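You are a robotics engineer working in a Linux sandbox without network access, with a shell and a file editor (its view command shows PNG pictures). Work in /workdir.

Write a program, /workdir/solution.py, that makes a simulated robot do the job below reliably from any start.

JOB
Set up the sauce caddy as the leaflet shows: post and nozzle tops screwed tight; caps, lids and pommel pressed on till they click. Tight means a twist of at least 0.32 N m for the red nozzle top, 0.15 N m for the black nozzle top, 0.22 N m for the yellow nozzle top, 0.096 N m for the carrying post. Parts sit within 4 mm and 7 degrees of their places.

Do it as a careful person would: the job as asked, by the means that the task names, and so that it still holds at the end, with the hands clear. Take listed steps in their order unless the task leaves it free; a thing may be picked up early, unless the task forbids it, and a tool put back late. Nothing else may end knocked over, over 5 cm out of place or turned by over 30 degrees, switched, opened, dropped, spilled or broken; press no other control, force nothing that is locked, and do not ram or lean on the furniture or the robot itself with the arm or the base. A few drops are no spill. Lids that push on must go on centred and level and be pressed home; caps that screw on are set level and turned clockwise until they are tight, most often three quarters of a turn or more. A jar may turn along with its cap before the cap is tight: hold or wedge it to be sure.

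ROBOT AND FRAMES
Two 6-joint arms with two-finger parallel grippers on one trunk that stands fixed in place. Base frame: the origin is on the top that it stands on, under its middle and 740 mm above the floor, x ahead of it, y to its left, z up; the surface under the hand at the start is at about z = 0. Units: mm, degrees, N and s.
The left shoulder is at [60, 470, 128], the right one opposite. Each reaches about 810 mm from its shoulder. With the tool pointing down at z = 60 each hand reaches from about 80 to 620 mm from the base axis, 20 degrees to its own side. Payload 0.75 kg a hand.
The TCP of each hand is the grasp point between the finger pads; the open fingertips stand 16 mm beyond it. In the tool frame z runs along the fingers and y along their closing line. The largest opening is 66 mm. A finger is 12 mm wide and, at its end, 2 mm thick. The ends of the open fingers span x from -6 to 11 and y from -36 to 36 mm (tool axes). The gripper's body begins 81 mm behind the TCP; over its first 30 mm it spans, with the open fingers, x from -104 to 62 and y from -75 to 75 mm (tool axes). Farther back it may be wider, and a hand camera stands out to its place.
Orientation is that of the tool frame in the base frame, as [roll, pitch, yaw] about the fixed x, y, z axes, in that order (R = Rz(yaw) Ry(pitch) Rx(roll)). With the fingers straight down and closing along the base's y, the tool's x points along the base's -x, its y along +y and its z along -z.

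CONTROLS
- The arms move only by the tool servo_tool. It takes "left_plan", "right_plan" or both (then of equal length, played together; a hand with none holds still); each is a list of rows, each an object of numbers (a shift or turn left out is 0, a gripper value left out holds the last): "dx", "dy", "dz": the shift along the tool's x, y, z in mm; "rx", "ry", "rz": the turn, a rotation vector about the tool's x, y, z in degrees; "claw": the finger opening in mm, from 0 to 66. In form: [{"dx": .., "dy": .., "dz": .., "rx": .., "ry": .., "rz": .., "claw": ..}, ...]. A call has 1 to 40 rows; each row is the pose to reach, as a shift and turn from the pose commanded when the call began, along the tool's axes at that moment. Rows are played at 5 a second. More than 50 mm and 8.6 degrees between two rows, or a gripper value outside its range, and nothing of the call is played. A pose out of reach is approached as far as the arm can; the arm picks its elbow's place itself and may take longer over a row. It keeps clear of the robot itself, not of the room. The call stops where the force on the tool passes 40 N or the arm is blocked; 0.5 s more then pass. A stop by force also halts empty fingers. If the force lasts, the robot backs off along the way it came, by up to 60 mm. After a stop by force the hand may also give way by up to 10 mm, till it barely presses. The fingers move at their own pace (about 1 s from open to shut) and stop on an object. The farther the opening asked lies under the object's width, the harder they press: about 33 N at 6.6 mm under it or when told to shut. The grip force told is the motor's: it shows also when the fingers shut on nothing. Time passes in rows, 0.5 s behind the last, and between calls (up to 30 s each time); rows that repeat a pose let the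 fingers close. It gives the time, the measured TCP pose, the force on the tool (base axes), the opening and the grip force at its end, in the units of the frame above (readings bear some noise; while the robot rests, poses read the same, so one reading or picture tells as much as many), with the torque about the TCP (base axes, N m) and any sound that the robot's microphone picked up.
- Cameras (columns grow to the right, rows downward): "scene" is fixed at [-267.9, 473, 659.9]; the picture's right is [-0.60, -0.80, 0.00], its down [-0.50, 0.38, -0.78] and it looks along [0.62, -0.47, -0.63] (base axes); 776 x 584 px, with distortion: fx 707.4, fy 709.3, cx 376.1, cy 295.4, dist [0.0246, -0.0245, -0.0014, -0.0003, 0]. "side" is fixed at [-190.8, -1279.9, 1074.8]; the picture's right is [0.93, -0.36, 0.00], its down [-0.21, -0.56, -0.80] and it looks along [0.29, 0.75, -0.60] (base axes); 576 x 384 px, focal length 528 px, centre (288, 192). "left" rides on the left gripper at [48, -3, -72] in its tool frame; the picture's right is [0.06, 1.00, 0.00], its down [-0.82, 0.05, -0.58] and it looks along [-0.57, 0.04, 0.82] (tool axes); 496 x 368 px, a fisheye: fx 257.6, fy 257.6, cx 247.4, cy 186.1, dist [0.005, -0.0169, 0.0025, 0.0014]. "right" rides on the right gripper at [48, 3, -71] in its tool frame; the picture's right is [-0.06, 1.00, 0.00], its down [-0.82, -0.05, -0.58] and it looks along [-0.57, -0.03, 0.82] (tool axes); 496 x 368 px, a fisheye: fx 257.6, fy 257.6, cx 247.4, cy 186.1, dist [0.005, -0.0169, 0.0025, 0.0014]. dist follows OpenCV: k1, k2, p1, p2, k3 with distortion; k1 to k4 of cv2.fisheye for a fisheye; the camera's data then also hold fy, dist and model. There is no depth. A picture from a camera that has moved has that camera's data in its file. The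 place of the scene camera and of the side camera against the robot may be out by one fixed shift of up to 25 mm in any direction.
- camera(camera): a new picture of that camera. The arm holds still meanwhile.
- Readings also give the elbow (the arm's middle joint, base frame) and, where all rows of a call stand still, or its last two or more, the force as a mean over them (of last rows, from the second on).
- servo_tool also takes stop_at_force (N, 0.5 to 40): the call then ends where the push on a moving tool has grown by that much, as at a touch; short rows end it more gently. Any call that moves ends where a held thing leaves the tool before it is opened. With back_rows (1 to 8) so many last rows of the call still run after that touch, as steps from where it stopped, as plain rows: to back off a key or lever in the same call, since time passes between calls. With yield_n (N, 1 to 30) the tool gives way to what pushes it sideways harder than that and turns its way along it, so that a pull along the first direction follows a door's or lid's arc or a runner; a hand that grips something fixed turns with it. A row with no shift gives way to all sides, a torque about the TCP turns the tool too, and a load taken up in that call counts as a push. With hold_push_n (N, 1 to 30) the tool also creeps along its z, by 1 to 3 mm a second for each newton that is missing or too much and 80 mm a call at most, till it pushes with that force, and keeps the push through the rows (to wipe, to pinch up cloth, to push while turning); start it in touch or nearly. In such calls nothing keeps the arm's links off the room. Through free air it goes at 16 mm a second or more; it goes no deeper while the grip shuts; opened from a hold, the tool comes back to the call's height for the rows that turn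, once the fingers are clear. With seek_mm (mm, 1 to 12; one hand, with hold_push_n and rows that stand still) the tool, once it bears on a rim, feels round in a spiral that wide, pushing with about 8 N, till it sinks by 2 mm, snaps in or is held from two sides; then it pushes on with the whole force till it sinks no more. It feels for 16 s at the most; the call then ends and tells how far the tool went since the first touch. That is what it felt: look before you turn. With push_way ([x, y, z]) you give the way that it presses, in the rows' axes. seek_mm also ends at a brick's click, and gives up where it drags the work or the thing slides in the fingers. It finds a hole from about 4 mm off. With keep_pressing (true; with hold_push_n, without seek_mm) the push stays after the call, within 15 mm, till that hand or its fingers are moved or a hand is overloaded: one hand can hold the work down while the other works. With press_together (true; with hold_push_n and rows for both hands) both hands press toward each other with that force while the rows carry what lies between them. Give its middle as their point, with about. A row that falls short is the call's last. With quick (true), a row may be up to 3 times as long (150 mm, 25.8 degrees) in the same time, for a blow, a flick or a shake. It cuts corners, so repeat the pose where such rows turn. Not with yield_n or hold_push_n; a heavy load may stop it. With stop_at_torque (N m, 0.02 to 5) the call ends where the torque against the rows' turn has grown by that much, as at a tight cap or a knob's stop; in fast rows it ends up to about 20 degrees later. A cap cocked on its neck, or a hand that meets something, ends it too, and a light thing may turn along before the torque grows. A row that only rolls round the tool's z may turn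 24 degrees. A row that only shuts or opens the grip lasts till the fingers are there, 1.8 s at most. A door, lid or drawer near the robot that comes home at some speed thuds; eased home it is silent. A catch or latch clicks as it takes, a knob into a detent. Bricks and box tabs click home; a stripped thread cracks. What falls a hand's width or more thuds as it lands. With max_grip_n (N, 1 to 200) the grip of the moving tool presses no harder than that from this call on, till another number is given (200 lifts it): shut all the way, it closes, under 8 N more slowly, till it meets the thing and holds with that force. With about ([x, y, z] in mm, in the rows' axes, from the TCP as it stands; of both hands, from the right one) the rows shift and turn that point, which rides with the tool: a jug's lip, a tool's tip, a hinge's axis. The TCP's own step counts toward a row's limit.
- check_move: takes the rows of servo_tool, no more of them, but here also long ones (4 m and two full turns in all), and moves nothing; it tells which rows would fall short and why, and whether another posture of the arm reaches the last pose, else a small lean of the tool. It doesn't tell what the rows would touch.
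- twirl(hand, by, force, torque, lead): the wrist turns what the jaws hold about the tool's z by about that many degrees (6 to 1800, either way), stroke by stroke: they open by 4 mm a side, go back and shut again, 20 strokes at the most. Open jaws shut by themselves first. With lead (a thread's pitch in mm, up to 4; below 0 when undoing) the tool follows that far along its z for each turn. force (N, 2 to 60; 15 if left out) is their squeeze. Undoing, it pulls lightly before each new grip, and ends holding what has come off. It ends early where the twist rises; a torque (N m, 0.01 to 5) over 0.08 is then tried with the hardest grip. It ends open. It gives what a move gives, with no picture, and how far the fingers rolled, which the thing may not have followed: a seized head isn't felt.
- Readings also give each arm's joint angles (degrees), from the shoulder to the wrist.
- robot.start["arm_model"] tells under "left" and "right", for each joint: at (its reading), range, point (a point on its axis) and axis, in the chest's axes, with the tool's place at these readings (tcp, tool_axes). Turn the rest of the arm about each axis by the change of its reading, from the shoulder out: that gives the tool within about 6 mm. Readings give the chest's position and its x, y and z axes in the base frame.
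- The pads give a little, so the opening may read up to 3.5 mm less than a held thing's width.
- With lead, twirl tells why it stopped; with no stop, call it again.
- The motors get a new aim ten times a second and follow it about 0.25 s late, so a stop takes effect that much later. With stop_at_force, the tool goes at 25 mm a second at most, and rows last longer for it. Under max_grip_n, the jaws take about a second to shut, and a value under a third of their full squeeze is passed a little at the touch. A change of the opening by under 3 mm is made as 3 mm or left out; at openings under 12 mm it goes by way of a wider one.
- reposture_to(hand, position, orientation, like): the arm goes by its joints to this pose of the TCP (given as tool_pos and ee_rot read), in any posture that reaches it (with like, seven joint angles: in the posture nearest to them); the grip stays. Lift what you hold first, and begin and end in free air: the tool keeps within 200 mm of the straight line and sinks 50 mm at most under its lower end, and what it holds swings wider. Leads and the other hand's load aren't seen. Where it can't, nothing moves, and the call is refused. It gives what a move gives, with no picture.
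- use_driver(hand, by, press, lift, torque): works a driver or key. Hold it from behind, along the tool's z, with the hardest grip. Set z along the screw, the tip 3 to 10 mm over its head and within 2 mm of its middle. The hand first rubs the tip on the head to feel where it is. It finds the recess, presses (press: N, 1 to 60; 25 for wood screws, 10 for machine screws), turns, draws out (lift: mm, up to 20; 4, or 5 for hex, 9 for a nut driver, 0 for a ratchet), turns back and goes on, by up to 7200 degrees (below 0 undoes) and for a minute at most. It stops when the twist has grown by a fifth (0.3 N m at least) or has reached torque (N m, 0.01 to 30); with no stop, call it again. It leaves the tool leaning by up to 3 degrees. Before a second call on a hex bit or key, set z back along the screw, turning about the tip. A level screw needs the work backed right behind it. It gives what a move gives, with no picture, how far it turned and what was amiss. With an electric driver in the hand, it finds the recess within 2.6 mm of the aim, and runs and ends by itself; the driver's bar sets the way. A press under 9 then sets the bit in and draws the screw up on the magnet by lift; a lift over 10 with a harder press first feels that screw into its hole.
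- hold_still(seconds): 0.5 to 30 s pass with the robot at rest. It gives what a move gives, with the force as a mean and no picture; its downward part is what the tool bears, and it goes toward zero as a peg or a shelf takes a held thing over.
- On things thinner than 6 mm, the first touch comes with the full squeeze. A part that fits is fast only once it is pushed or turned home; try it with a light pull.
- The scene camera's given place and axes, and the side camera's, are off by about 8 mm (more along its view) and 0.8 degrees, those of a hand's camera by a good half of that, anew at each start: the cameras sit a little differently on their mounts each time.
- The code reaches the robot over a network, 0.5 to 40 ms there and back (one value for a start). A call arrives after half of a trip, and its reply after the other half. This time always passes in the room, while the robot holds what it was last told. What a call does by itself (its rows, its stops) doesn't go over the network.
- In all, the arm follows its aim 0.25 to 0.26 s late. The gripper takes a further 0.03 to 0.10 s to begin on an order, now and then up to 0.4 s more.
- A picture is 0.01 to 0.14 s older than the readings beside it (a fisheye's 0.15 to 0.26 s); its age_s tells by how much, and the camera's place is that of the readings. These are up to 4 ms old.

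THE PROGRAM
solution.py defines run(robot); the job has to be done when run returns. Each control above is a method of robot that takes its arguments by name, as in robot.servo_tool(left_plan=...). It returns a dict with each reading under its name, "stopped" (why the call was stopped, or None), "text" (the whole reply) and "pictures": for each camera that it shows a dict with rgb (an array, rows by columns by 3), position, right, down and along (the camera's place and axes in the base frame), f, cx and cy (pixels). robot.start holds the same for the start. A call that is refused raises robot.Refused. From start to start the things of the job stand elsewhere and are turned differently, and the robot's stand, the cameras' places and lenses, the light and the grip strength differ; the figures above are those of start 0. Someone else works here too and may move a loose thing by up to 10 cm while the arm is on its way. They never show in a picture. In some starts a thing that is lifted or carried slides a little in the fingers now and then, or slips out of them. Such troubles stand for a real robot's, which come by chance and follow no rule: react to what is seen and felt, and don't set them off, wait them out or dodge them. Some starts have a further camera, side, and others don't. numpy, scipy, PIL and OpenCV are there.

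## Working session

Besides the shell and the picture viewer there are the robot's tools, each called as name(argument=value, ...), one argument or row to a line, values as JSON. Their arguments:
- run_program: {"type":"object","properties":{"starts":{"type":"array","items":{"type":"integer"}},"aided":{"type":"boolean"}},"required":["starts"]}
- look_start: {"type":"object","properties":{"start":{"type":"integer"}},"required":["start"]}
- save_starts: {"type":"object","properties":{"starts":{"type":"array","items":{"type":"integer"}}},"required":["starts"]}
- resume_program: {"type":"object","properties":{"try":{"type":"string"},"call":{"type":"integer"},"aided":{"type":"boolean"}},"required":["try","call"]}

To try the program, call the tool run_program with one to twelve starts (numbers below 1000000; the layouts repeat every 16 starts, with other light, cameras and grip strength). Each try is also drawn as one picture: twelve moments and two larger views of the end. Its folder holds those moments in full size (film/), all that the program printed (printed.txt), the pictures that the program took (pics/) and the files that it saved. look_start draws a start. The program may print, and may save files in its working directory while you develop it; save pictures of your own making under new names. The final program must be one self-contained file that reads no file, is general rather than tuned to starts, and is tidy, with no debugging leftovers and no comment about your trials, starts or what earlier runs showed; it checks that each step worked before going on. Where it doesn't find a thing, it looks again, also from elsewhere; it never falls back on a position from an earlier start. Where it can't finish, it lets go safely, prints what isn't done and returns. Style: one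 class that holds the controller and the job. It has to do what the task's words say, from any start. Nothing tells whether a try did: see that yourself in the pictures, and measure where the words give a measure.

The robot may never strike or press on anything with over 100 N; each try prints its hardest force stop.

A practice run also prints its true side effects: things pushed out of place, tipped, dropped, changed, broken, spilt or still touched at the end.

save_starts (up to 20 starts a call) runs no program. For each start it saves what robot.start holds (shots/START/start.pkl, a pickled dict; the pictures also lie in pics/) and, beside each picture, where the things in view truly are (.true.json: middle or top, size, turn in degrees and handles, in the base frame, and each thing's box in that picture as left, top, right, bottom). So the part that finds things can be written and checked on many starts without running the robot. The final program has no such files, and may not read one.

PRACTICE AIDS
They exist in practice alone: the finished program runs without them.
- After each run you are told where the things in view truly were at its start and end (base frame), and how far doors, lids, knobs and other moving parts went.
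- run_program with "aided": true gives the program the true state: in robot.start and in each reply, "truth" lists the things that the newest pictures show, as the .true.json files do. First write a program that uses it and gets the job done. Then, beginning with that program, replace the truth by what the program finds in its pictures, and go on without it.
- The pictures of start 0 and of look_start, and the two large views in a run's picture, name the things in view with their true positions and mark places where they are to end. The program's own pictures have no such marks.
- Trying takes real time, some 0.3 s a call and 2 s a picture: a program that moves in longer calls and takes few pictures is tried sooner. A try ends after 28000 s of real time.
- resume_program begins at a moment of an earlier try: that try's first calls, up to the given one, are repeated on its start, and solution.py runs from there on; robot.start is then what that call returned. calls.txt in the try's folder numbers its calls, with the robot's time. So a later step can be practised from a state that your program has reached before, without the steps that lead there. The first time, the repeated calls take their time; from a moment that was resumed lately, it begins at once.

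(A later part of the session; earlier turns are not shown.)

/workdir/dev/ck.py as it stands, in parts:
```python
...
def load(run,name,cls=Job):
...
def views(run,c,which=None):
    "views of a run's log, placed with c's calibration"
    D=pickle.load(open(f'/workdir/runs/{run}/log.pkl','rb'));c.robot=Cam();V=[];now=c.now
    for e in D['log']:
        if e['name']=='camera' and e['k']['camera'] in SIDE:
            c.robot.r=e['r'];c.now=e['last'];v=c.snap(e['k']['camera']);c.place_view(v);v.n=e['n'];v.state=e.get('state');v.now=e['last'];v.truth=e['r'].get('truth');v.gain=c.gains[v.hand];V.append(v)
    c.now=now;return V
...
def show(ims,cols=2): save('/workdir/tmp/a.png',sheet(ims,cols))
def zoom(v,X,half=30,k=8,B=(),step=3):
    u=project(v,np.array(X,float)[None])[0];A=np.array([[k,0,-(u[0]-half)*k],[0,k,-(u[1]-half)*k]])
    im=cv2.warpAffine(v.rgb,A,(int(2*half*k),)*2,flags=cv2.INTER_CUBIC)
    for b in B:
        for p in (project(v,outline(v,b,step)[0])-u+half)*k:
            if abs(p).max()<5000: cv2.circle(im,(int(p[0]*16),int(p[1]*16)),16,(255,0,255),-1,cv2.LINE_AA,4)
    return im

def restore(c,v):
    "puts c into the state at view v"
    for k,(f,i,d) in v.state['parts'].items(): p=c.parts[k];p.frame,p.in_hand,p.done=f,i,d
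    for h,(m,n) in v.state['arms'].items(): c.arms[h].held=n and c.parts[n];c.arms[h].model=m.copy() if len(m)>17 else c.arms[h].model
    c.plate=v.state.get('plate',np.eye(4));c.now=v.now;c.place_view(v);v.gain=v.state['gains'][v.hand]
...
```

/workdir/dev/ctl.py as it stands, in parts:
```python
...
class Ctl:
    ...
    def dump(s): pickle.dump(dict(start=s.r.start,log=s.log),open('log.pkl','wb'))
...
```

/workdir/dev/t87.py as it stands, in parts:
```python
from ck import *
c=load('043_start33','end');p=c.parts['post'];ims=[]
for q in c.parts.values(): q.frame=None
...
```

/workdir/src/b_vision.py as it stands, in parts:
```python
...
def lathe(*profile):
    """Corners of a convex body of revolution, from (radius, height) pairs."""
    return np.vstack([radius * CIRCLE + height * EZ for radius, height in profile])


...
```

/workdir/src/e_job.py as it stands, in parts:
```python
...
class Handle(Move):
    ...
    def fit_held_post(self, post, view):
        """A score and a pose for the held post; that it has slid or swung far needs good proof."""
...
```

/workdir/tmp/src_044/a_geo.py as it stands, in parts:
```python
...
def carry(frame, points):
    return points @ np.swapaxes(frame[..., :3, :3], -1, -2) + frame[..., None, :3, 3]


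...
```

run_program(
  starts=[33,34,35,37,38,39,40,41,51],
  aided=true,
)

```text
start 33: the program ran to its end; ended at 166 s after 102 calls; force stops 0; side effects: none; picture: runs/046_start33/film.png
truly, at the start (base frame, mm): red squeeze bottle middle [482.0, 394.0, 57.0], turned -78.0 degrees; black squeeze bottle middle [397.0, 240.0, 66.0], turned 70.0 degrees; yellow squeeze bottle middle [227.0, 295.0, 66.0], turned -90.0 degrees; green relish pot middle [407.0, -275.0, 31.0], turned -90.0 degrees; relish spoon middle [427.0, 60.0, 60.0], turned -90.0 degrees; orange relish pot middle [219.0, -283.0, 31.0], turned -68.0 degrees; relish spoon middle [427.0, 10.0, 60.0], turned -90.0 degrees; blue relish pot middle [317.0, -275.0, 31.0], turned -90.0 degrees; relish spoon middle [427.0, -40.0, 60.0], turned -90.0 degrees; red nozzle top middle [319.0, 408.0, 22.0], turned -179.0 degrees; red tip cap middle [296.0, 174.0, 16.0], turned -54.0 degrees; black nozzle top middle [109.0, 347.0, 22.0], turned -60.0 degrees; black tip cap middle [423.0, 114.0, 16.0], turned 13.0 degrees; yellow nozzle top middle [317.0, 218.0, 31.0], turned -90.0 degrees; yellow tip cap middle [353.0, 126.0, 16.0], turned 113.0 degrees; green pot lid middle [227.0, -375.0, 15.0], turned -90.0 degrees
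truly, at the end (base frame, mm): red squeeze bottle middle [482.0, 394.0, 57.0], turned -78.0 degrees; black squeeze bottle middle [397.0, 240.0, 66.0], turned 70.0 degrees; yellow squeeze bottle middle [227.0, 295.0, 66.0], turned -90.0 degrees; green relish pot middle [407.0, -275.0, 31.0], turned -90.0 degrees; relish spoon middle [427.0, 60.0, 60.0], turned -90.0 degrees; orange relish pot middle [219.0, -283.0, 31.0], turned -68.0 degrees; relish spoon middle [427.0, 10.0, 60.0], turned -90.0 degrees; blue relish pot middle [317.0, -275.0, 31.0], turned -90.0 degrees; relish spoon middle [427.0, -40.0, 60.0], turned -90.0 degrees; red nozzle top middle [319.0, 408.0, 22.0], turned -179.0 degrees; red tip cap middle [295.0, 173.0, 16.0], turned -142.0 degrees; black nozzle top middle [109.0, 347.0, 22.0], turned -60.0 degrees; black tip cap middle [422.0, 116.0, 16.0], turned 103.0 degrees; yellow nozzle top middle [317.0, 218.0, 31.0], turned -90.0 degrees; yellow tip cap middle [351.0, 125.0, 16.0], turned -159.0 degrees; green pot lid middle [227.0, -375.0, 15.0], turned -90.0 degrees

start 34: the program ran to its end; ended at 188 s after 117 calls; force stops 0; side effects: none; picture: runs/046_start34/film.png
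truly, at the start (base frame, mm): red squeeze bottle middle [317.0, 295.0, 66.0], turned -90.0 degrees; black squeeze bottle middle [407.0, 295.0, 66.0], turned -90.0 degrees; yellow squeeze bottle middle [227.0, 295.0, 66.0], turned -90.0 degrees; green relish pot middle [407.0, -275.0, 31.0], turned -90.0 degrees; relish spoon middle [427.0, 60.0, 60.0], turned -90.0 degrees; orange relish pot middle [206.0, -275.0, 31.0], turned -29.0 degrees; relish spoon middle [427.0, 10.0, 60.0], turned -90.0 degrees; blue relish pot middle [307.0, -279.0, 31.0], turned 85.0 degrees; relish spoon middle [427.0, -40.0, 60.0], turned -90.0 degrees; red nozzle top middle [471.0, 391.0, 22.0], turned -168.0 degrees; red tip cap middle [135.0, 124.0, 7.0], turned -67.0 degrees; black nozzle top middle [17.0, 196.0, 22.0], turned 119.0 degrees; black tip cap middle [337.0, 237.0, 16.0], turned -51.0 degrees; yellow nozzle top middle [391.0, 146.0, 31.0], turned -31.0 degrees; yellow tip cap middle [355.0, 365.0, 7.0], turned 19.0 degrees; green pot lid middle [269.0, -470.0, 6.0], turned -6.0 degrees
truly, at the end (base frame, mm): red squeeze bottle middle [317.0, 295.0, 66.0], turned -90.0 degrees; black squeeze bottle middle [407.0, 295.0, 66.0], turned -90.0 degrees; yellow squeeze bottle middle [227.0, 295.0, 66.0], turned -90.0 degrees; green relish pot middle [407.0, -275.0, 31.0], turned -90.0 degrees; relish spoon middle [427.0, 60.0, 60.0], turned -90.0 degrees; orange relish pot middle [206.0, -275.0, 31.0], turned -29.0 degrees; relish spoon middle [427.0, 10.0, 60.0], turned -90.0 degrees; blue relish pot middle [307.0, -279.0, 31.0], turned 85.0 degrees; relish spoon middle [427.0, -40.0, 60.0], turned -90.0 degrees; red nozzle top middle [471.0, 391.0, 22.0], turned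 -168.0 degrees; red tip cap middle [135.0, 124.0, 7.0], turned -67.0 degrees; black nozzle top middle [17.0, 196.0, 22.0], turned 119.0 degrees; black tip cap middle [335.0, 236.0, 16.0], turned -139.0 degrees; yellow nozzle top middle [391.0, 146.0, 31.0], turned -31.0 degrees; yellow tip cap middle [355.0, 365.0, 7.0], turned 19.0 degrees; green pot lid middle [269.0, -470.0, 6.0], turned -6.0 degrees

start 35: the program ran to its end; ended at 171 s after 105 calls; force stops 0; side effects: none; picture: runs/046_start35/film.png
truly, at the start (base frame, mm): red squeeze bottle middle [338.0, 280.0, 66.0], turned -161.0 degrees; black squeeze bottle middle [411.0, 390.0, 57.0], turned 178.0 degrees; yellow squeeze bottle middle [171.0, 373.0, 57.0], turned 17.0 degrees; green relish pot middle [438.0, -296.0, 31.0], turned -137.0 degrees; relish spoon middle [427.0, 60.0, 60.0], turned -90.0 degrees; orange relish pot middle [230.0, -250.0, 31.0], turned -111.0 degrees; relish spoon middle [427.0, 10.0, 60.0], turned -90.0 degrees; blue relish pot middle [304.0, -305.0, 31.0], turned 79.0 degrees; relish spoon middle [427.0, -40.0, 60.0], turned -90.0 degrees; red nozzle top middle [407.0, 218.0, 31.0], turned -90.0 degrees; red tip cap middle [199.0, 141.0, 16.0], turned -91.0 degrees; black nozzle top middle [132.0, 224.0, 22.0], turned 100.0 degrees; black tip cap middle [419.0, 109.0, 16.0], turned -55.0 degrees; yellow nozzle top middle [349.0, 384.0, 22.0], turned -96.0 degrees; yellow tip cap middle [400.0, -21.0, 16.0], turned 20.0 degrees; green pot lid middle [212.0, -388.0, 15.0], turned -62.0 degrees
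truly, at the end (base frame, mm): red squeeze bottle middle [338.0, 280.0, 66.0], turned -161.0 degrees; black squeeze bottle middle [411.0, 390.0, 57.0], turned 178.0 degrees; yellow squeeze bottle middle [171.0, 373.0, 57.0], turned 17.0 degrees; green relish pot middle [438.0, -296.0, 31.0], turned -137.0 degrees; relish spoon middle [427.0, 60.0, 60.0], turned -90.0 degrees; orange relish pot middle [230.0, -250.0, 31.0], turned -111.0 degrees; relish spoon middle [427.0, 10.0, 60.0], turned -90.0 degrees; blue relish pot middle [304.0, -305.0, 31.0], turned 79.0 degrees; relish spoon middle [427.0, -40.0, 60.0], turned -90.0 degrees; red nozzle top middle [407.0, 218.0, 31.0], turned -90.0 degrees; red tip cap middle [197.0, 141.0, 16.0], turned -179.0 degrees; black nozzle top middle [132.0, 224.0, 22.0], turned 100.0 degrees; black tip cap middle [417.0, 108.0, 16.0], turned -143.0 degrees; yellow nozzle top middle [349.0, 384.0, 22.0], turned -96.0 degrees; yellow tip cap middle [399.0, -19.0, 16.0], turned 110.0 degrees; green pot lid middle [212.0, -388.0, 15.0], turned -62.0 degrees

start 37: the program ran to its end; ended at 173 s after 113 calls; force stops 0; side effects: none; picture: runs/046_start37/film.png
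truly, at the start (base frame, mm): red squeeze bottle middle [466.0, 82.0, 66.0], turned 5.0 degrees; black squeeze bottle middle [437.0, 213.0, 66.0], turned 178.0 degrees; yellow squeeze bottle middle [148.0, 287.0, 57.0], turned 16.0 degrees; green relish pot middle [457.0, -325.0, 31.0], turned -90.0 degrees; relish spoon middle [477.0, 10.0, 60.0], turned -90.0 degrees; orange relish pot middle [277.0, -325.0, 31.0], turned -90.0 degrees; relish spoon middle [477.0, -40.0, 60.0], turned -90.0 degrees; blue relish pot middle [367.0, -325.0, 31.0], turned -90.0 degrees; relish spoon middle [477.0, -90.0, 60.0], turned -90.0 degrees; red nozzle top middle [422.0, 148.0, 31.0], turned -90.0 degrees; red tip cap middle [207.0, 126.0, 7.0], turned 1.0 degrees; black nozzle top middle [277.0, 168.0, 31.0], turned -90.0 degrees; black tip cap middle [373.0, 327.0, 7.0], turned -118.0 degrees; yellow nozzle top middle [367.0, 168.0, 31.0], turned -90.0 degrees; yellow tip cap middle [489.0, 145.0, 16.0], turned 85.0 degrees; green pot lid middle [277.0, -425.0, 15.0], turned -90.0 degrees
truly, at the end (base frame, mm): red squeeze bottle middle [466.0, 82.0, 66.0], turned 5.0 degrees; black squeeze bottle middle [437.0, 213.0, 66.0], turned 178.0 degrees; yellow squeeze bottle middle [148.0, 287.0, 57.0], turned 16.0 degrees; green relish pot middle [457.0, -325.0, 31.0], turned -90.0 degrees; relish spoon middle [477.0, 10.0, 60.0], turned -90.0 degrees; orange relish pot middle [277.0, -325.0, 31.0], turned -90.0 degrees; relish spoon middle [477.0, -40.0, 60.0], turned -90.0 degrees; blue relish pot middle [367.0, -325.0, 31.0], turned -90.0 degrees; relish spoon middle [477.0, -90.0, 60.0], turned -90.0 degrees; red nozzle top middle [422.0, 148.0, 31.0], turned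 -90.0 degrees; red tip cap middle [207.0, 126.0, 7.0], turned 1.0 degrees; black nozzle top middle [277.0, 168.0, 31.0], turned -90.0 degrees; black tip cap middle [373.0, 327.0, 7.0], turned -118.0 degrees; yellow nozzle top middle [367.0, 168.0, 31.0], turned -90.0 degrees; yellow tip cap middle [486.0, 145.0, 16.0], turned 173.0 degrees; green pot lid middle [277.0, -425.0, 15.0], turned -90.0 degrees

start 38: the program ran to its end; ended at 345 s after 220 calls; force stops 0; side effects: none; picture: runs/046_start38/film.png
truly, at the start (base frame, mm): red squeeze bottle middle [464.0, 210.0, 66.0], turned -161.0 degrees; black squeeze bottle middle [443.0, 389.0, 57.0], turned 23.0 degrees; yellow squeeze bottle middle [168.0, 360.0, 57.0], turned -119.0 degrees; green relish pot middle [449.0, -280.0, 31.0], turned 158.0 degrees; relish spoon middle [477.0, 60.0, 60.0], turned -90.0 degrees; orange relish pot middle [277.0, -275.0, 31.0], turned -90.0 degrees; relish spoon middle [477.0, 10.0, 60.0], turned -90.0 degrees; blue relish pot middle [367.0, -275.0, 31.0], turned -90.0 degrees; relish spoon middle [477.0, -40.0, 60.0], turned -90.0 degrees; red nozzle top middle [455.0, 285.0, 31.0], turned -124.0 degrees; red tip cap middle [247.0, 138.0, 16.0], turned 36.0 degrees; black nozzle top middle [265.0, 373.0, 22.0], turned 116.0 degrees; black tip cap middle [436.0, 18.0, 16.0], turned -103.0 degrees; yellow nozzle top middle [390.0, 235.0, 31.0], turned -96.0 degrees; yellow tip cap middle [482.0, 113.0, 16.0], turned 134.0 degrees; green pot lid middle [198.0, -424.0, 6.0], turned -3.0 degrees
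truly, at the end (base frame, mm): red squeeze bottle middle [464.0, 210.0, 66.0], turned -161.0 degrees; black squeeze bottle middle [443.0, 389.0, 57.0], turned 23.0 degrees; yellow squeeze bottle middle [168.0, 360.0, 57.0], turned -119.0 degrees; green relish pot middle [449.0, -280.0, 31.0], turned 158.0 degrees; relish spoon middle [477.0, 60.0, 60.0], turned -90.0 degrees; orange relish pot middle [277.0, -275.0, 31.0], turned -90.0 degrees; relish spoon middle [477.0, 10.0, 60.0], turned -90.0 degrees; blue relish pot middle [367.0, -275.0, 31.0], turned -90.0 degrees; relish spoon middle [477.0, -40.0, 60.0], turned -90.0 degrees; red nozzle top middle [455.0, 285.0, 31.0], turned -124.0 degrees; red tip cap middle [247.0, 138.0, 16.0], turned 36.0 degrees; black nozzle top middle [265.0, 373.0, 22.0], turned 116.0 degrees; black tip cap middle [436.0, 18.0, 16.0], turned -103.0 degrees; yellow nozzle top middle [390.0, 235.0, 31.0], turned -96.0 degrees; yellow tip cap middle [482.0, 113.0, 16.0], turned 134.0 degrees; green pot lid middle [198.0, -424.0, 6.0], turned -3.0 degrees

start 39: the program ran to its end; ended at 176 s after 108 calls; force stops 0; side effects: none; picture: runs/046_start39/film.png
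truly, at the start (base frame, mm): red squeeze bottle middle [291.0, 338.0, 66.0], turned -91.0 degrees; black squeeze bottle middle [425.0, 443.0, 57.0], turned -120.0 degrees; yellow squeeze bottle middle [78.0, 249.0, 57.0], turned 150.0 degrees; green relish pot middle [357.0, -225.0, 31.0], turned -90.0 degrees; relish spoon middle [377.0, 110.0, 60.0], turned -90.0 degrees; orange relish pot middle [164.0, -204.0, 31.0], turned -143.0 degrees; relish spoon middle [377.0, 60.0, 60.0], turned -90.0 degrees; blue relish pot middle [267.0, -225.0, 31.0], turned -90.0 degrees; relish spoon middle [377.0, 10.0, 60.0], turned -90.0 degrees; red nozzle top middle [330.0, 221.0, 31.0], turned 174.0 degrees; red tip cap middle [115.0, 153.0, 9.0], turned -133.0 degrees; black nozzle top middle [182.0, 422.0, 22.0], turned -93.0 degrees; black tip cap middle [290.0, 289.0, 16.0], turned 125.0 degrees; yellow nozzle top middle [364.0, 327.0, 31.0], turned -114.0 degrees; yellow tip cap middle [404.0, 375.0, 16.0], turned 152.0 degrees; green pot lid middle [-36.0, -303.0, 6.0], turned -173.0 degrees
truly, at the end (base frame, mm): red squeeze bottle middle [291.0, 338.0, 66.0], turned -91.0 degrees; black squeeze bottle middle [425.0, 443.0, 57.0], turned -120.0 degrees; yellow squeeze bottle middle [78.0, 249.0, 57.0], turned 150.0 degrees; green relish pot middle [357.0, -225.0, 31.0], turned -90.0 degrees; relish spoon middle [377.0, 110.0, 60.0], turned -90.0 degrees; orange relish pot middle [164.0, -204.0, 31.0], turned -143.0 degrees; relish spoon middle [377.0, 60.0, 60.0], turned -90.0 degrees; blue relish pot middle [267.0, -225.0, 31.0], turned -90.0 degrees; relish spoon middle [377.0, 10.0, 60.0], turned -90.0 degrees; red nozzle top middle [330.0, 221.0, 31.0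], turned 174.0 degrees; red tip cap middle [115.0, 153.0, 9.0], turned -133.0 degrees; black nozzle top middle [182.0, 422.0, 22.0], turned -93.0 degrees; black tip cap middle [290.0, 289.0, 16.0], turned 125.0 degrees; yellow nozzle top middle [364.0, 327.0, 31.0], turned -114.0 degrees; yellow tip cap middle [404.0, 375.0, 16.0], turned 152.0 degrees; green pot lid middle [-36.0, -303.0, 6.0], turned -173.0 degrees

start 40: the program ran to its end; ended at 173 s after 108 calls; force stops 0; side effects: none; picture: runs/046_start40/film.png
truly, at the start (base frame, mm): red squeeze bottle middle [511.0, 345.0, 57.0], turned -141.0 degrees; black squeeze bottle middle [458.0, 261.0, 66.0], turned 0.0 degrees; yellow squeeze bottle middle [285.0, 197.0, 66.0], turned -32.0 degrees; green relish pot middle [457.0, -325.0, 31.0], turned -90.0 degrees; relish spoon middle [477.0, 10.0, 60.0], turned -90.0 degrees; orange relish pot middle [268.0, -349.0, 31.0], turned 170.0 degrees; relish spoon middle [477.0, -40.0, 60.0], turned -90.0 degrees; blue relish pot middle [367.0, -325.0, 31.0], turned -90.0 degrees; relish spoon middle [477.0, -90.0, 60.0], turned -90.0 degrees; red nozzle top middle [418.0, 341.0, 22.0], turned -172.0 degrees; red tip cap middle [182.0, 29.0, 7.0], turned -143.0 degrees; black nozzle top middle [112.0, 280.0, 22.0], turned -168.0 degrees; black tip cap middle [482.0, 65.0, 16.0], turned -45.0 degrees; yellow nozzle top middle [383.0, 137.0, 31.0], turned 104.0 degrees; yellow tip cap middle [370.0, 258.0, 16.0], turned 113.0 degrees; green pot lid middle [277.0, -425.0, 15.0], turned -90.0 degrees
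truly, at the end (base frame, mm): red squeeze bottle middle [511.0, 345.0, 57.0], turned -141.0 degrees; black squeeze bottle middle [458.0, 261.0, 66.0], turned 0.0 degrees; yellow squeeze bottle middle [285.0, 197.0, 66.0], turned -32.0 degrees; green relish pot middle [457.0, -325.0, 31.0], turned -90.0 degrees; relish spoon middle [477.0, 10.0, 60.0], turned -90.0 degrees; orange relish pot middle [268.0, -349.0, 31.0], turned 170.0 degrees; relish spoon middle [477.0, -40.0, 60.0], turned -90.0 degrees; blue relish pot middle [367.0, -325.0, 31.0], turned -90.0 degrees; relish spoon middle [477.0, -90.0, 60.0], turned -90.0 degrees; red nozzle top middle [418.0, 341.0, 22.0], turned -172.0 degrees; red tip cap middle [182.0, 29.0, 7.0], turned -143.0 degrees; black nozzle top middle [112.0, 280.0, 22.0], turned -168.0 degrees; black tip cap middle [482.0, 65.0, 16.0], turned -45.0 degrees; yellow nozzle top middle [383.0, 137.0, 31.0], turned 104.0 degrees; yellow tip cap middle [370.0, 258.0, 16.0], turned 113.0 degrees; green pot lid middle [277.0, -425.0, 15.0], turned -90.0 degrees

start 41: the program ran to its end; ended at 195 s after 114 calls; force stops 0; side effects: none; picture: runs/046_start41/film.png
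truly, at the start (base frame, mm): red squeeze bottle middle [408.0, 342.0, 66.0], turned 178.0 degrees; black squeeze bottle middle [434.0, 445.0, 57.0], turned -15.0 degrees; yellow squeeze bottle middle [89.0, 269.0, 57.0], turned 154.0 degrees; green relish pot middle [407.0, -225.0, 31.0], turned -90.0 degrees; relish spoon middle [427.0, 110.0, 60.0], turned -90.0 degrees; orange relish pot middle [227.0, -225.0, 31.0], turned -90.0 degrees; relish spoon middle [427.0, 60.0, 60.0], turned -90.0 degrees; blue relish pot middle [323.0, -244.0, 31.0], turned 83.0 degrees; relish spoon middle [427.0, 10.0, 60.0], turned -90.0 degrees; red nozzle top middle [401.0, 205.0, 31.0], turned -17.0 degrees; red tip cap middle [146.0, 223.0, 7.0], turned -85.0 degrees; black nozzle top middle [224.0, 286.0, 31.0], turned -91.0 degrees; black tip cap middle [323.0, 411.0, 7.0], turned -5.0 degrees; yellow nozzle top middle [329.0, 221.0, 31.0], turned -97.0 degrees; yellow tip cap middle [453.0, 178.0, 16.0], turned 174.0 degrees; green pot lid middle [225.0, -313.0, 15.0], turned 52.0 degrees
truly, at the end (base frame, mm): red squeeze bottle middle [408.0, 342.0, 66.0], turned 178.0 degrees; black squeeze bottle middle [434.0, 445.0, 57.0], turned -15.0 degrees; yellow squeeze bottle middle [89.0, 269.0, 57.0], turned 154.0 degrees; green relish pot middle [407.0, -225.0, 31.0], turned -90.0 degrees; relish spoon middle [427.0, 110.0, 60.0], turned -90.0 degrees; orange relish pot middle [227.0, -225.0, 31.0], turned -90.0 degrees; relish spoon middle [427.0, 60.0, 60.0], turned -90.0 degrees; blue relish pot middle [323.0, -244.0, 31.0], turned 83.0 degrees; relish spoon middle [425.0, 12.0, 60.0], turned -94.0 degrees; red nozzle top middle [401.0, 205.0, 31.0], turned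 -17.0 degrees; red tip cap middle [146.0, 223.0, 7.0], turned -85.0 degrees; black nozzle top middle [224.0, 286.0, 31.0], turned -91.0 degrees; black tip cap middle [323.0, 411.0, 7.0], turned -5.0 degrees; yellow nozzle top middle [329.0, 221.0, 31.0], turned -97.0 degrees; yellow tip cap middle [453.0, 176.0, 16.0], turned -96.0 degrees; green pot lid middle [225.0, -313.0, 15.0], turned 52.0 degrees

start 51: the program ran to its end; ended at 221 s after 141 calls; force stops 0; side effects: none; picture: runs/046_start51/film.png
truly, at the start (base frame, mm): red squeeze bottle middle [338.0, 280.0, 66.0], turned -161.0 degrees; black squeeze bottle middle [411.0, 390.0, 57.0], turned 178.0 degrees; yellow squeeze bottle middle [171.0, 373.0, 57.0], turned 17.0 degrees; green relish pot middle [438.0, -296.0, 31.0], turned -137.0 degrees; relish spoon middle [427.0, 60.0, 60.0], turned -90.0 degrees; orange relish pot middle [230.0, -250.0, 31.0], turned -111.0 degrees; relish spoon middle [427.0, 10.0, 60.0], turned -90.0 degrees; blue relish pot middle [304.0, -305.0, 31.0], turned 79.0 degrees; relish spoon middle [427.0, -40.0, 60.0], turned -90.0 degrees; red nozzle top middle [407.0, 218.0, 31.0], turned -90.0 degrees; red tip cap middle [199.0, 141.0, 16.0], turned -91.0 degrees; black nozzle top middle [132.0, 224.0, 22.0], turned 100.0 degrees; black tip cap middle [419.0, 109.0, 16.0], turned -55.0 degrees; yellow nozzle top middle [349.0, 384.0, 22.0], turned -96.0 degrees; yellow tip cap middle [400.0, -21.0, 16.0], turned 20.0 degrees; green pot lid middle [212.0, -388.0, 15.0], turned -62.0 degrees
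truly, at the end (base frame, mm): red squeeze bottle middle [338.0, 280.0, 66.0], turned -161.0 degrees; black squeeze bottle middle [411.0, 390.0, 57.0], turned 178.0 degrees; yellow squeeze bottle middle [171.0, 373.0, 57.0], turned 17.0 degrees; green relish pot middle [438.0, -296.0, 31.0], turned -137.0 degrees; relish spoon middle [427.0, 60.0, 60.0], turned -90.0 degrees; orange relish pot middle [230.0, -250.0, 31.0], turned -111.0 degrees; relish spoon middle [427.0, 10.0, 60.0], turned -90.0 degrees; blue relish pot middle [304.0, -305.0, 31.0], turned 79.0 degrees; relish spoon middle [427.0, -40.0, 60.0], turned -90.0 degrees; red nozzle top middle [407.0, 218.0, 31.0], turned -90.0 degrees; red tip cap middle [197.0, 141.0, 16.0], turned -179.0 degrees; black nozzle top middle [132.0, 224.0, 22.0], turned 100.0 degrees; black tip cap middle [417.0, 108.0, 16.0], turned -142.0 degrees; yellow nozzle top middle [349.0, 384.0, 22.0], turned -96.0 degrees; yellow tip cap middle [399.0, -19.0, 16.0], turned 110.0 degrees; green pot lid middle [212.0, -388.0, 15.0], turned -62.0 degrees
```

```bash
cd /workdir; for d in runs/046_*; do echo "== $d"; sed -n '/MARK survey/,$p;/MODE/p' $d/out.txt | grep -E "MODE|hold post|check_hold|entered|down|foot|twists|^ *take|^post:|LEFT|Error|force on" | sed 's/check_hold [a-z]* -> //' | cut -c1-130; done
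```

```text
== runs/046_start33
MODE A
   hold post 0.48
    True <[  8.5  -1.1 118.5] z[ -4.    0.5 -57.2]> [37]
  take post -> True  [37]
   hold post 0.53
  True <[  7.   -1.1 118.4] z[ -3.    0.3 -57.2]> [39]
   hold post 0.59
  True <[  1.6  -0.9 118.9] z[ -0.5   0.2 -57.3]> [41]
   entered [0. 0. 0.] [-0.1 -0.2 15.9] [ 1.4 -1.   1.2]
   down [0.1 0.1 1.2]
   hold post 0.57
  True <[  3.6  -0.3 118.3] z[ -1.   -0.1 -57.3]> [48]
   foot [0.1 0.4 1.7]
   twists [ 0. 13. 16. 22. 22. 24.]
LEFT OVER ['yellow bottle', 'black bottle', 'red bottle', 'yellow nozzle', 'black nozzle', 'red nozzle', 'yellow cap', 'black cap'
== runs/046_start34
MODE B
   hold post 0.45
    True <[  8.    0.7 134.1] z[ -3.3  -0.4 -57.2]> [43]
  take post -> False  [48]
   hold post 0.64
    True <[  5.3   0.1 114.3] z[ -1.9   0.1 -57.3]> [56]
  take post -> True  [56]
   hold post 0.69
  True <[  9.2  -0.5 114.1] z[ -4.2   0.3 -57.1]> [58]
   hold post 0.57
  True <[  2.5  -0.5 115.1] z[  0.    0.3 -57.3]> [60]
   entered [0. 0. 0.] [-0.6 -1.4 14.5] [0.  0.  5.6]
   down [ 0.6 -0.3  3.2]
   hold post 0.82
  True <[ -0.6  -0.9 114.3] z[  2.1   0.5 -57.3]> [70]
   foot [ 3.1 -2.1  4. ]
   twists [ 0. 23. 30. 28.]
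LEFT OVER ['yellow bottle', 'black bottle', 'red bottle', 'yellow nozzle', 'black nozzle', 'red nozzle', 'yellow cap', 'black cap'
== runs/046_start35
MODE C
   hold post 0.61
    True <[  6.7   0.4 137.9] z[ -2.4  -0.1 -57.2]> [40]
  take post -> True  [40]
   hold post 0.61
  True <[  5.3   0.1 137.9] z[ -1.5  -0.  -57.3]> [42]
   hold post 0.66
  True <[  2.5  -0.  138.1] z[ -0.1   0.1 -57.3]> [44]
   entered [0. 0. 0.] [-0.   0.2 17.2] [-1.2  0.3  4.3]
   down [0.6 0.6 4.2]
   hold post 0.73
  True <[  1.9  -0.9 137.7] z[  0.2   0.4 -57.3]> [49]
   foot [-0.5 -0.1  4.8]
   twists [ 0. 21. 22. 22.]
LEFT OVER ['yellow bottle', 'black bottle', 'red bottle', 'yellow nozzle', 'black nozzle', 'red nozzle', 'yellow cap', 'black cap'
== runs/046_start37
MODE B
   hold post 0.53
    True <[  8.3  -0.3 138.1] z[ -3.5   0.1 -57.2]> [39]
  take post -> False  [44]
   hold post 0.44
    True <[  7.5   1.2 117.6] z[ -3.8  -0.5 -57.2]> [53]
  take post -> True  [53]
   hold post 0.5
  True <[  6.5   1.  117.6] z[ -3.   -0.5 -57.2]> [55]
   hold post 0.53
  True <[  1.4   0.9 117.9] z[ -0.4  -0.4 -57.3]> [57]
   entered [0. 0. 0.] [ 0.4 -0.3 17.9] [-0.1  0.4  2.9]
   down [0.3 0.5 1.6]
   hold post 0.59
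  True <[  0.6   0.4 118.3] z[ -0.2  -0.3 -57.3]> [62]
   foot [ 0.4 -0.   1.2]
   twists [ 0. 12.  7. 22. 22. 32.]
LEFT OVER ['yellow bottle', 'black bottle', 'red bottle', 'yellow nozzle', 'black nozzle', 'red nozzle', 'yellow cap', 'black cap'
== runs/046_start38
MODE C
   hold post 0.76
    True <[ 24.2  -0.2 136.2] z[-11.6  -0.  -56.1]> [42]
  take post -> True  [42]
   hold post 0.77
  True <[ 31.9   0.1 134.5] z[-15.2  -0.1 -55.2]> [44]
   hold post 0.72
  True <[ 24.5   0.2 136.5] z[-12.2  -0.2 -56. ]> [46]
   entered [0. 0. 0.] [-0.  -0.4 15.6] [0.5 0.5 3.3]
   down [0.3 0.6 3.3]
   hold post 0.76
  True <[ 33.    0.4 134.5] z[-15.9  -0.2 -55. ]> [52]
   foot [-3.7 -6.3  3.5]
   hold post 0.69
  True <[ 27.1   0.2 143.7] z[-13.3  -0.2 -55.7]> [55]
   entered [0.  0.8 0. ] [-0.6  1.1 14.7] [ 0.8  1.  12.8]
   hold post 0.79
  True <[ 28.4   0.4 143.1] z[-13.6  -0.2 -55.7]> [62]
   entered [ 1.7 -0.8  0. ] [ 0.9  0.  16.9] [ 1.5  7.  12.8]
   hold post 0.72
  True <[ 31.5   0.6 142.3] z[-15.   -0.4 -55.3]> [72]
   entered [-1.7 -2.5  0. ] [-1.6 -2.6 16.5] [ 1.9  3.5 12.9]
   hold post 0.75
  True <[ 33.    0.3 141.6] z[-15.5  -0.2 -55.2]> [80]
   entered [ 2.5 -1.7  0. ] [ 2.8 -1.5 15.7] [ 1.2  2.4 13.3]
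   hold post 0.71
  True <[ 33.8   0.4 140.7] z[-15.7  -0.2 -55.1]> [89]
   entered [-2.5  1.7  0. ] [-2.1  2.  17.7] [ 2.9  4.4 13.6]
   hold post 0.71
  True <[ 36.9   0.2 140.4] z[-17.1  -0.1 -54.7]> [98]
   entered [2.5 2.5 0. ] [ 2.9  1.6 13.5] [-0.7  1.4 12. ]
   hold post 0.74
  True <[ 35.6   0.  140.8] z[-16.6  -0.1 -54.8]> [108]
   entered [-4.2 -0.8  0. ] [-4.1 -1.4 16.5] [ 3.3  3.1 13.1]
   hold post 0.76
  True <[ 37.9  -0.2 140. ] z[-17.6   0.1 -54.5]> [115]
   entered [0.8 4.2 0. ] [ 1.   4.5 14.8] [0.7 0.5 3.1]
   down [ 0.7  1.1 -0.6]
   hold post 0.72
  True <[ 44.   -0.2 138. ] z[-20.2   0.  -53.6]> [120]
   foot [-1.1  0.1 -0.7]
post: the post is not between the fingers
post: the post is nowhere to be seen
post: the post is nowhere to be seen
post: the post is nowhere to be seen
LEFT OVER ['post', 'yellow bottle', 'black bottle', 'red bottle', 'yellow nozzle', 'black nozzle', 'red nozzle', 'yellow cap', 'bl
== runs/046_start39
MODE A
   hold post 0.53
    True <[  8.9  -0.3 121.2] z[ -4.    0.2 -57.2]> [39]
  take post -> True  [39]
   hold post 0.61
  True <[  8.4  -0.4 113.6] z[ -3.8   0.2 -57.2]> [41]
   hold post 0.67
  True <[  1.7  -0.4 117.7] z[ -0.3   0.2 -57.3]> [43]
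   entered [0. 0. 0.] [ 0.3  0.5 15.8] [-0.   0.   1.7]
   down [-0.2  0.3  1.7]
   hold post 0.64
  True <[  1.5  -0.7 117.7] z[ -0.2   0.4 -57.3]> [50]
   foot [-0.1 -0.1  1.7]
   twists [ 0. 19. 23. 19.]
LEFT OVER ['yellow bottle', 'black bottle', 'red bottle', 'yellow nozzle', 'black nozzle', 'red nozzle', 'yellow cap', 'black cap'
== runs/046_start40
MODE B
   hold post 0.67
    True <[  4.8   0.  135.1] z[ -2.1   0.  -57.3]> [38]
  take post -> False  [42]
   hold post 0.49
    True <[  5.8   0.4 117.8] z[ -3.5  -0.3 -57.2]> [51]
  take post -> True  [51]
   hold post 0.63
  True <[  6.    0.  117.6] z[ -3.6  -0.2 -57.2]> [53]
   hold post 0.6
  True <[  1.7   0.1 117.2] z[ -1.4  -0.2 -57.3]> [55]
   entered [0. 0. 0.] [ 0.3  0.4 15.6] [0.2 1.3 3.8]
   down [ 1.2 -1.6  2.1]
   hold post 0.63
  True <[  3.9  -0.  117. ] z[ -2.2  -0.1 -57.3]> [62]
   foot [-0.2  1.1  2.2]
   twists [ 0.  9. 20. 16. 23. 27.]
LEFT OVER ['yellow bottle', 'black bottle', 'red bottle', 'yellow nozzle', 'black nozzle', 'red nozzle', 'yellow cap', 'black cap'
== runs/046_start41
MODE C
   hold post 0.65
    True <[ 37.   -0.9 133.1] z[-16.4   0.3 -54.9]> [41]
  take post -> True  [41]
   hold post 0.68
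  True <[ 33.3  -0.8 134. ] z[-14.5   0.3 -55.4]> [43]
   hold post 0.69
  True <[ 26.9  -0.8 134.5] z[-11.2   0.3 -56.2]> [45]
   entered [0. 0. 0.] [-0.3 -0.1 15.4] [0.4 0.5 3.6]
   down [0.4 0.7 3.8]
   hold post 0.75
  True <[ 33.9  -0.9 132.3] z[-14.    0.4 -55.6]> [51]
   foot [-2.7 -5.2  4.5]
   twists [ 0. 19. 30. 25.]
LEFT OVER ['yellow bottle', 'black bottle', 'red bottle', 'yellow nozzle', 'black nozzle', 'red nozzle', 'yellow cap', 'black cap'
== runs/046_start51
MODE A
   hold post 0.5
    True <[  5.9  -0.9 118.4] z[ -3.    0.3 -57.2]> [37]
  take post -> True  [37]
   hold post 0.65
  True <[  5.   -0.7 118.4] z[ -2.8   0.2 -57.2]> [39]
   hold post 0.61
  True <[ -0.6  -0.9 117.9] z[  0.5   0.4 -57.3]> [41]
   entered [0. 0. 0.] [-0.   0.1 15. ] [0.8 0.2 4.6]
   down [-0.  -0.1  2.2]
   hold post 0.85
  True <[  0.9  -1.  117.2] z[  0.3   0.5 -57.3]> [49]
   foot [ 0.1 -1.1  3.3]
   twists [0. 1. 4. 9. 4. 7. 7. 9. 3. 6. 8. 6. 8. 2. 6. 4. 6. 4. 6. 6. 9.]
   twists [ 0.  3.  6. 12. 18. -1. 11. 14. 23. 14. 25. 31.]
LEFT OVER ['yellow bottle', 'black bottle', 'red bottle', 'yellow nozzle', 'black nozzle', 'red nozzle', 'yellow cap', 'black cap'
```

```bash
cd /workdir/dev; export OMP_NUM_THREADS=1 OPENBLAS_NUM_THREADS=1; cat > t88.py <<'E'
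from ck import *
OUT=[]
for run in sorted(glob.glob('/workdir/runs/046_*')):
    run=run.split('/')[-1];c=load(run,'end')
    for v in views(run,c):
        if v.state and v.state['arms'][v.hand][1]=='post':
            restore(c,v);p=c.arms[v.hand].held
            OUT.append((f'{run[:3]}_{run[9:]}:{v.n}',v,p.in_hand.copy()));v.state=v.truth=None
pickle.dump(OUT,open('../tmp/posts2.pkl','wb'));print([o[0] for o in OUT])
E
python t88.py; cat > t89.py <<'E'
from ck import *
c=load('043_start33','end');p=c.parts['post'];ims=[]
for q in c.parts.values(): q.frame=None
P={n:(v,o) for f in('posts','posts2') for n,v,o in pickle.load(open(f'../tmp/{f}.pkl','rb'))}
for name in sys.argv[1:]:
    v,old=P[name];c.arms[v.hand].held=p;p.in_hand=old
    s,f=c.fit_held_post(p,v)
    B=[carry(f,lathe((9,0),(9,.01))),carry(f,lathe((9,20),(9,20.01)))]
    im=zoom(v,carry(f,10*EZ[None])[0],32,6,B,4);cv2.putText(im,name,(5,20),0,.6,(0,255,0),2);ims.append(im)
show(ims,4)
E
python t89.py 046_33:37 046_33:39 046_33:41 046_33:48 046_38:44 046_38:46 046_38:52 046_38:120 046_41:41 046_41:43 046_41:45 046_41:51
```

```text
['046_33:37', '046_33:39', '046_33:41', '046_33:48', '046_34:43', '046_34:56', '046_34:58', '046_34:60', '046_34:70', '046_35:40', '046_35:42', '046_35:44', '046_35:49', '046_37:39', '046_37:53', '046_37:55', '046_37:57', '046_37:62', '046_38:42', '046_38:44', '046_38:46', '046_38:52', '046_38:55', '046_38:62', '046_38:72', '046_38:80', '046_38:89', '046_38:98', '046_38:108', '046_38:115', '046_38:120', '046_39:39', '046_39:41', '046_39:43', '046_39:50', '046_40:38', '046_40:51', '046_40:53', '046_40:55', '046_40:62', '046_41:41', '046_41:43', '046_41:45', '046_41:51', '046_51:37', '046_51:39', '046_51:41', '046_51:49']
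```

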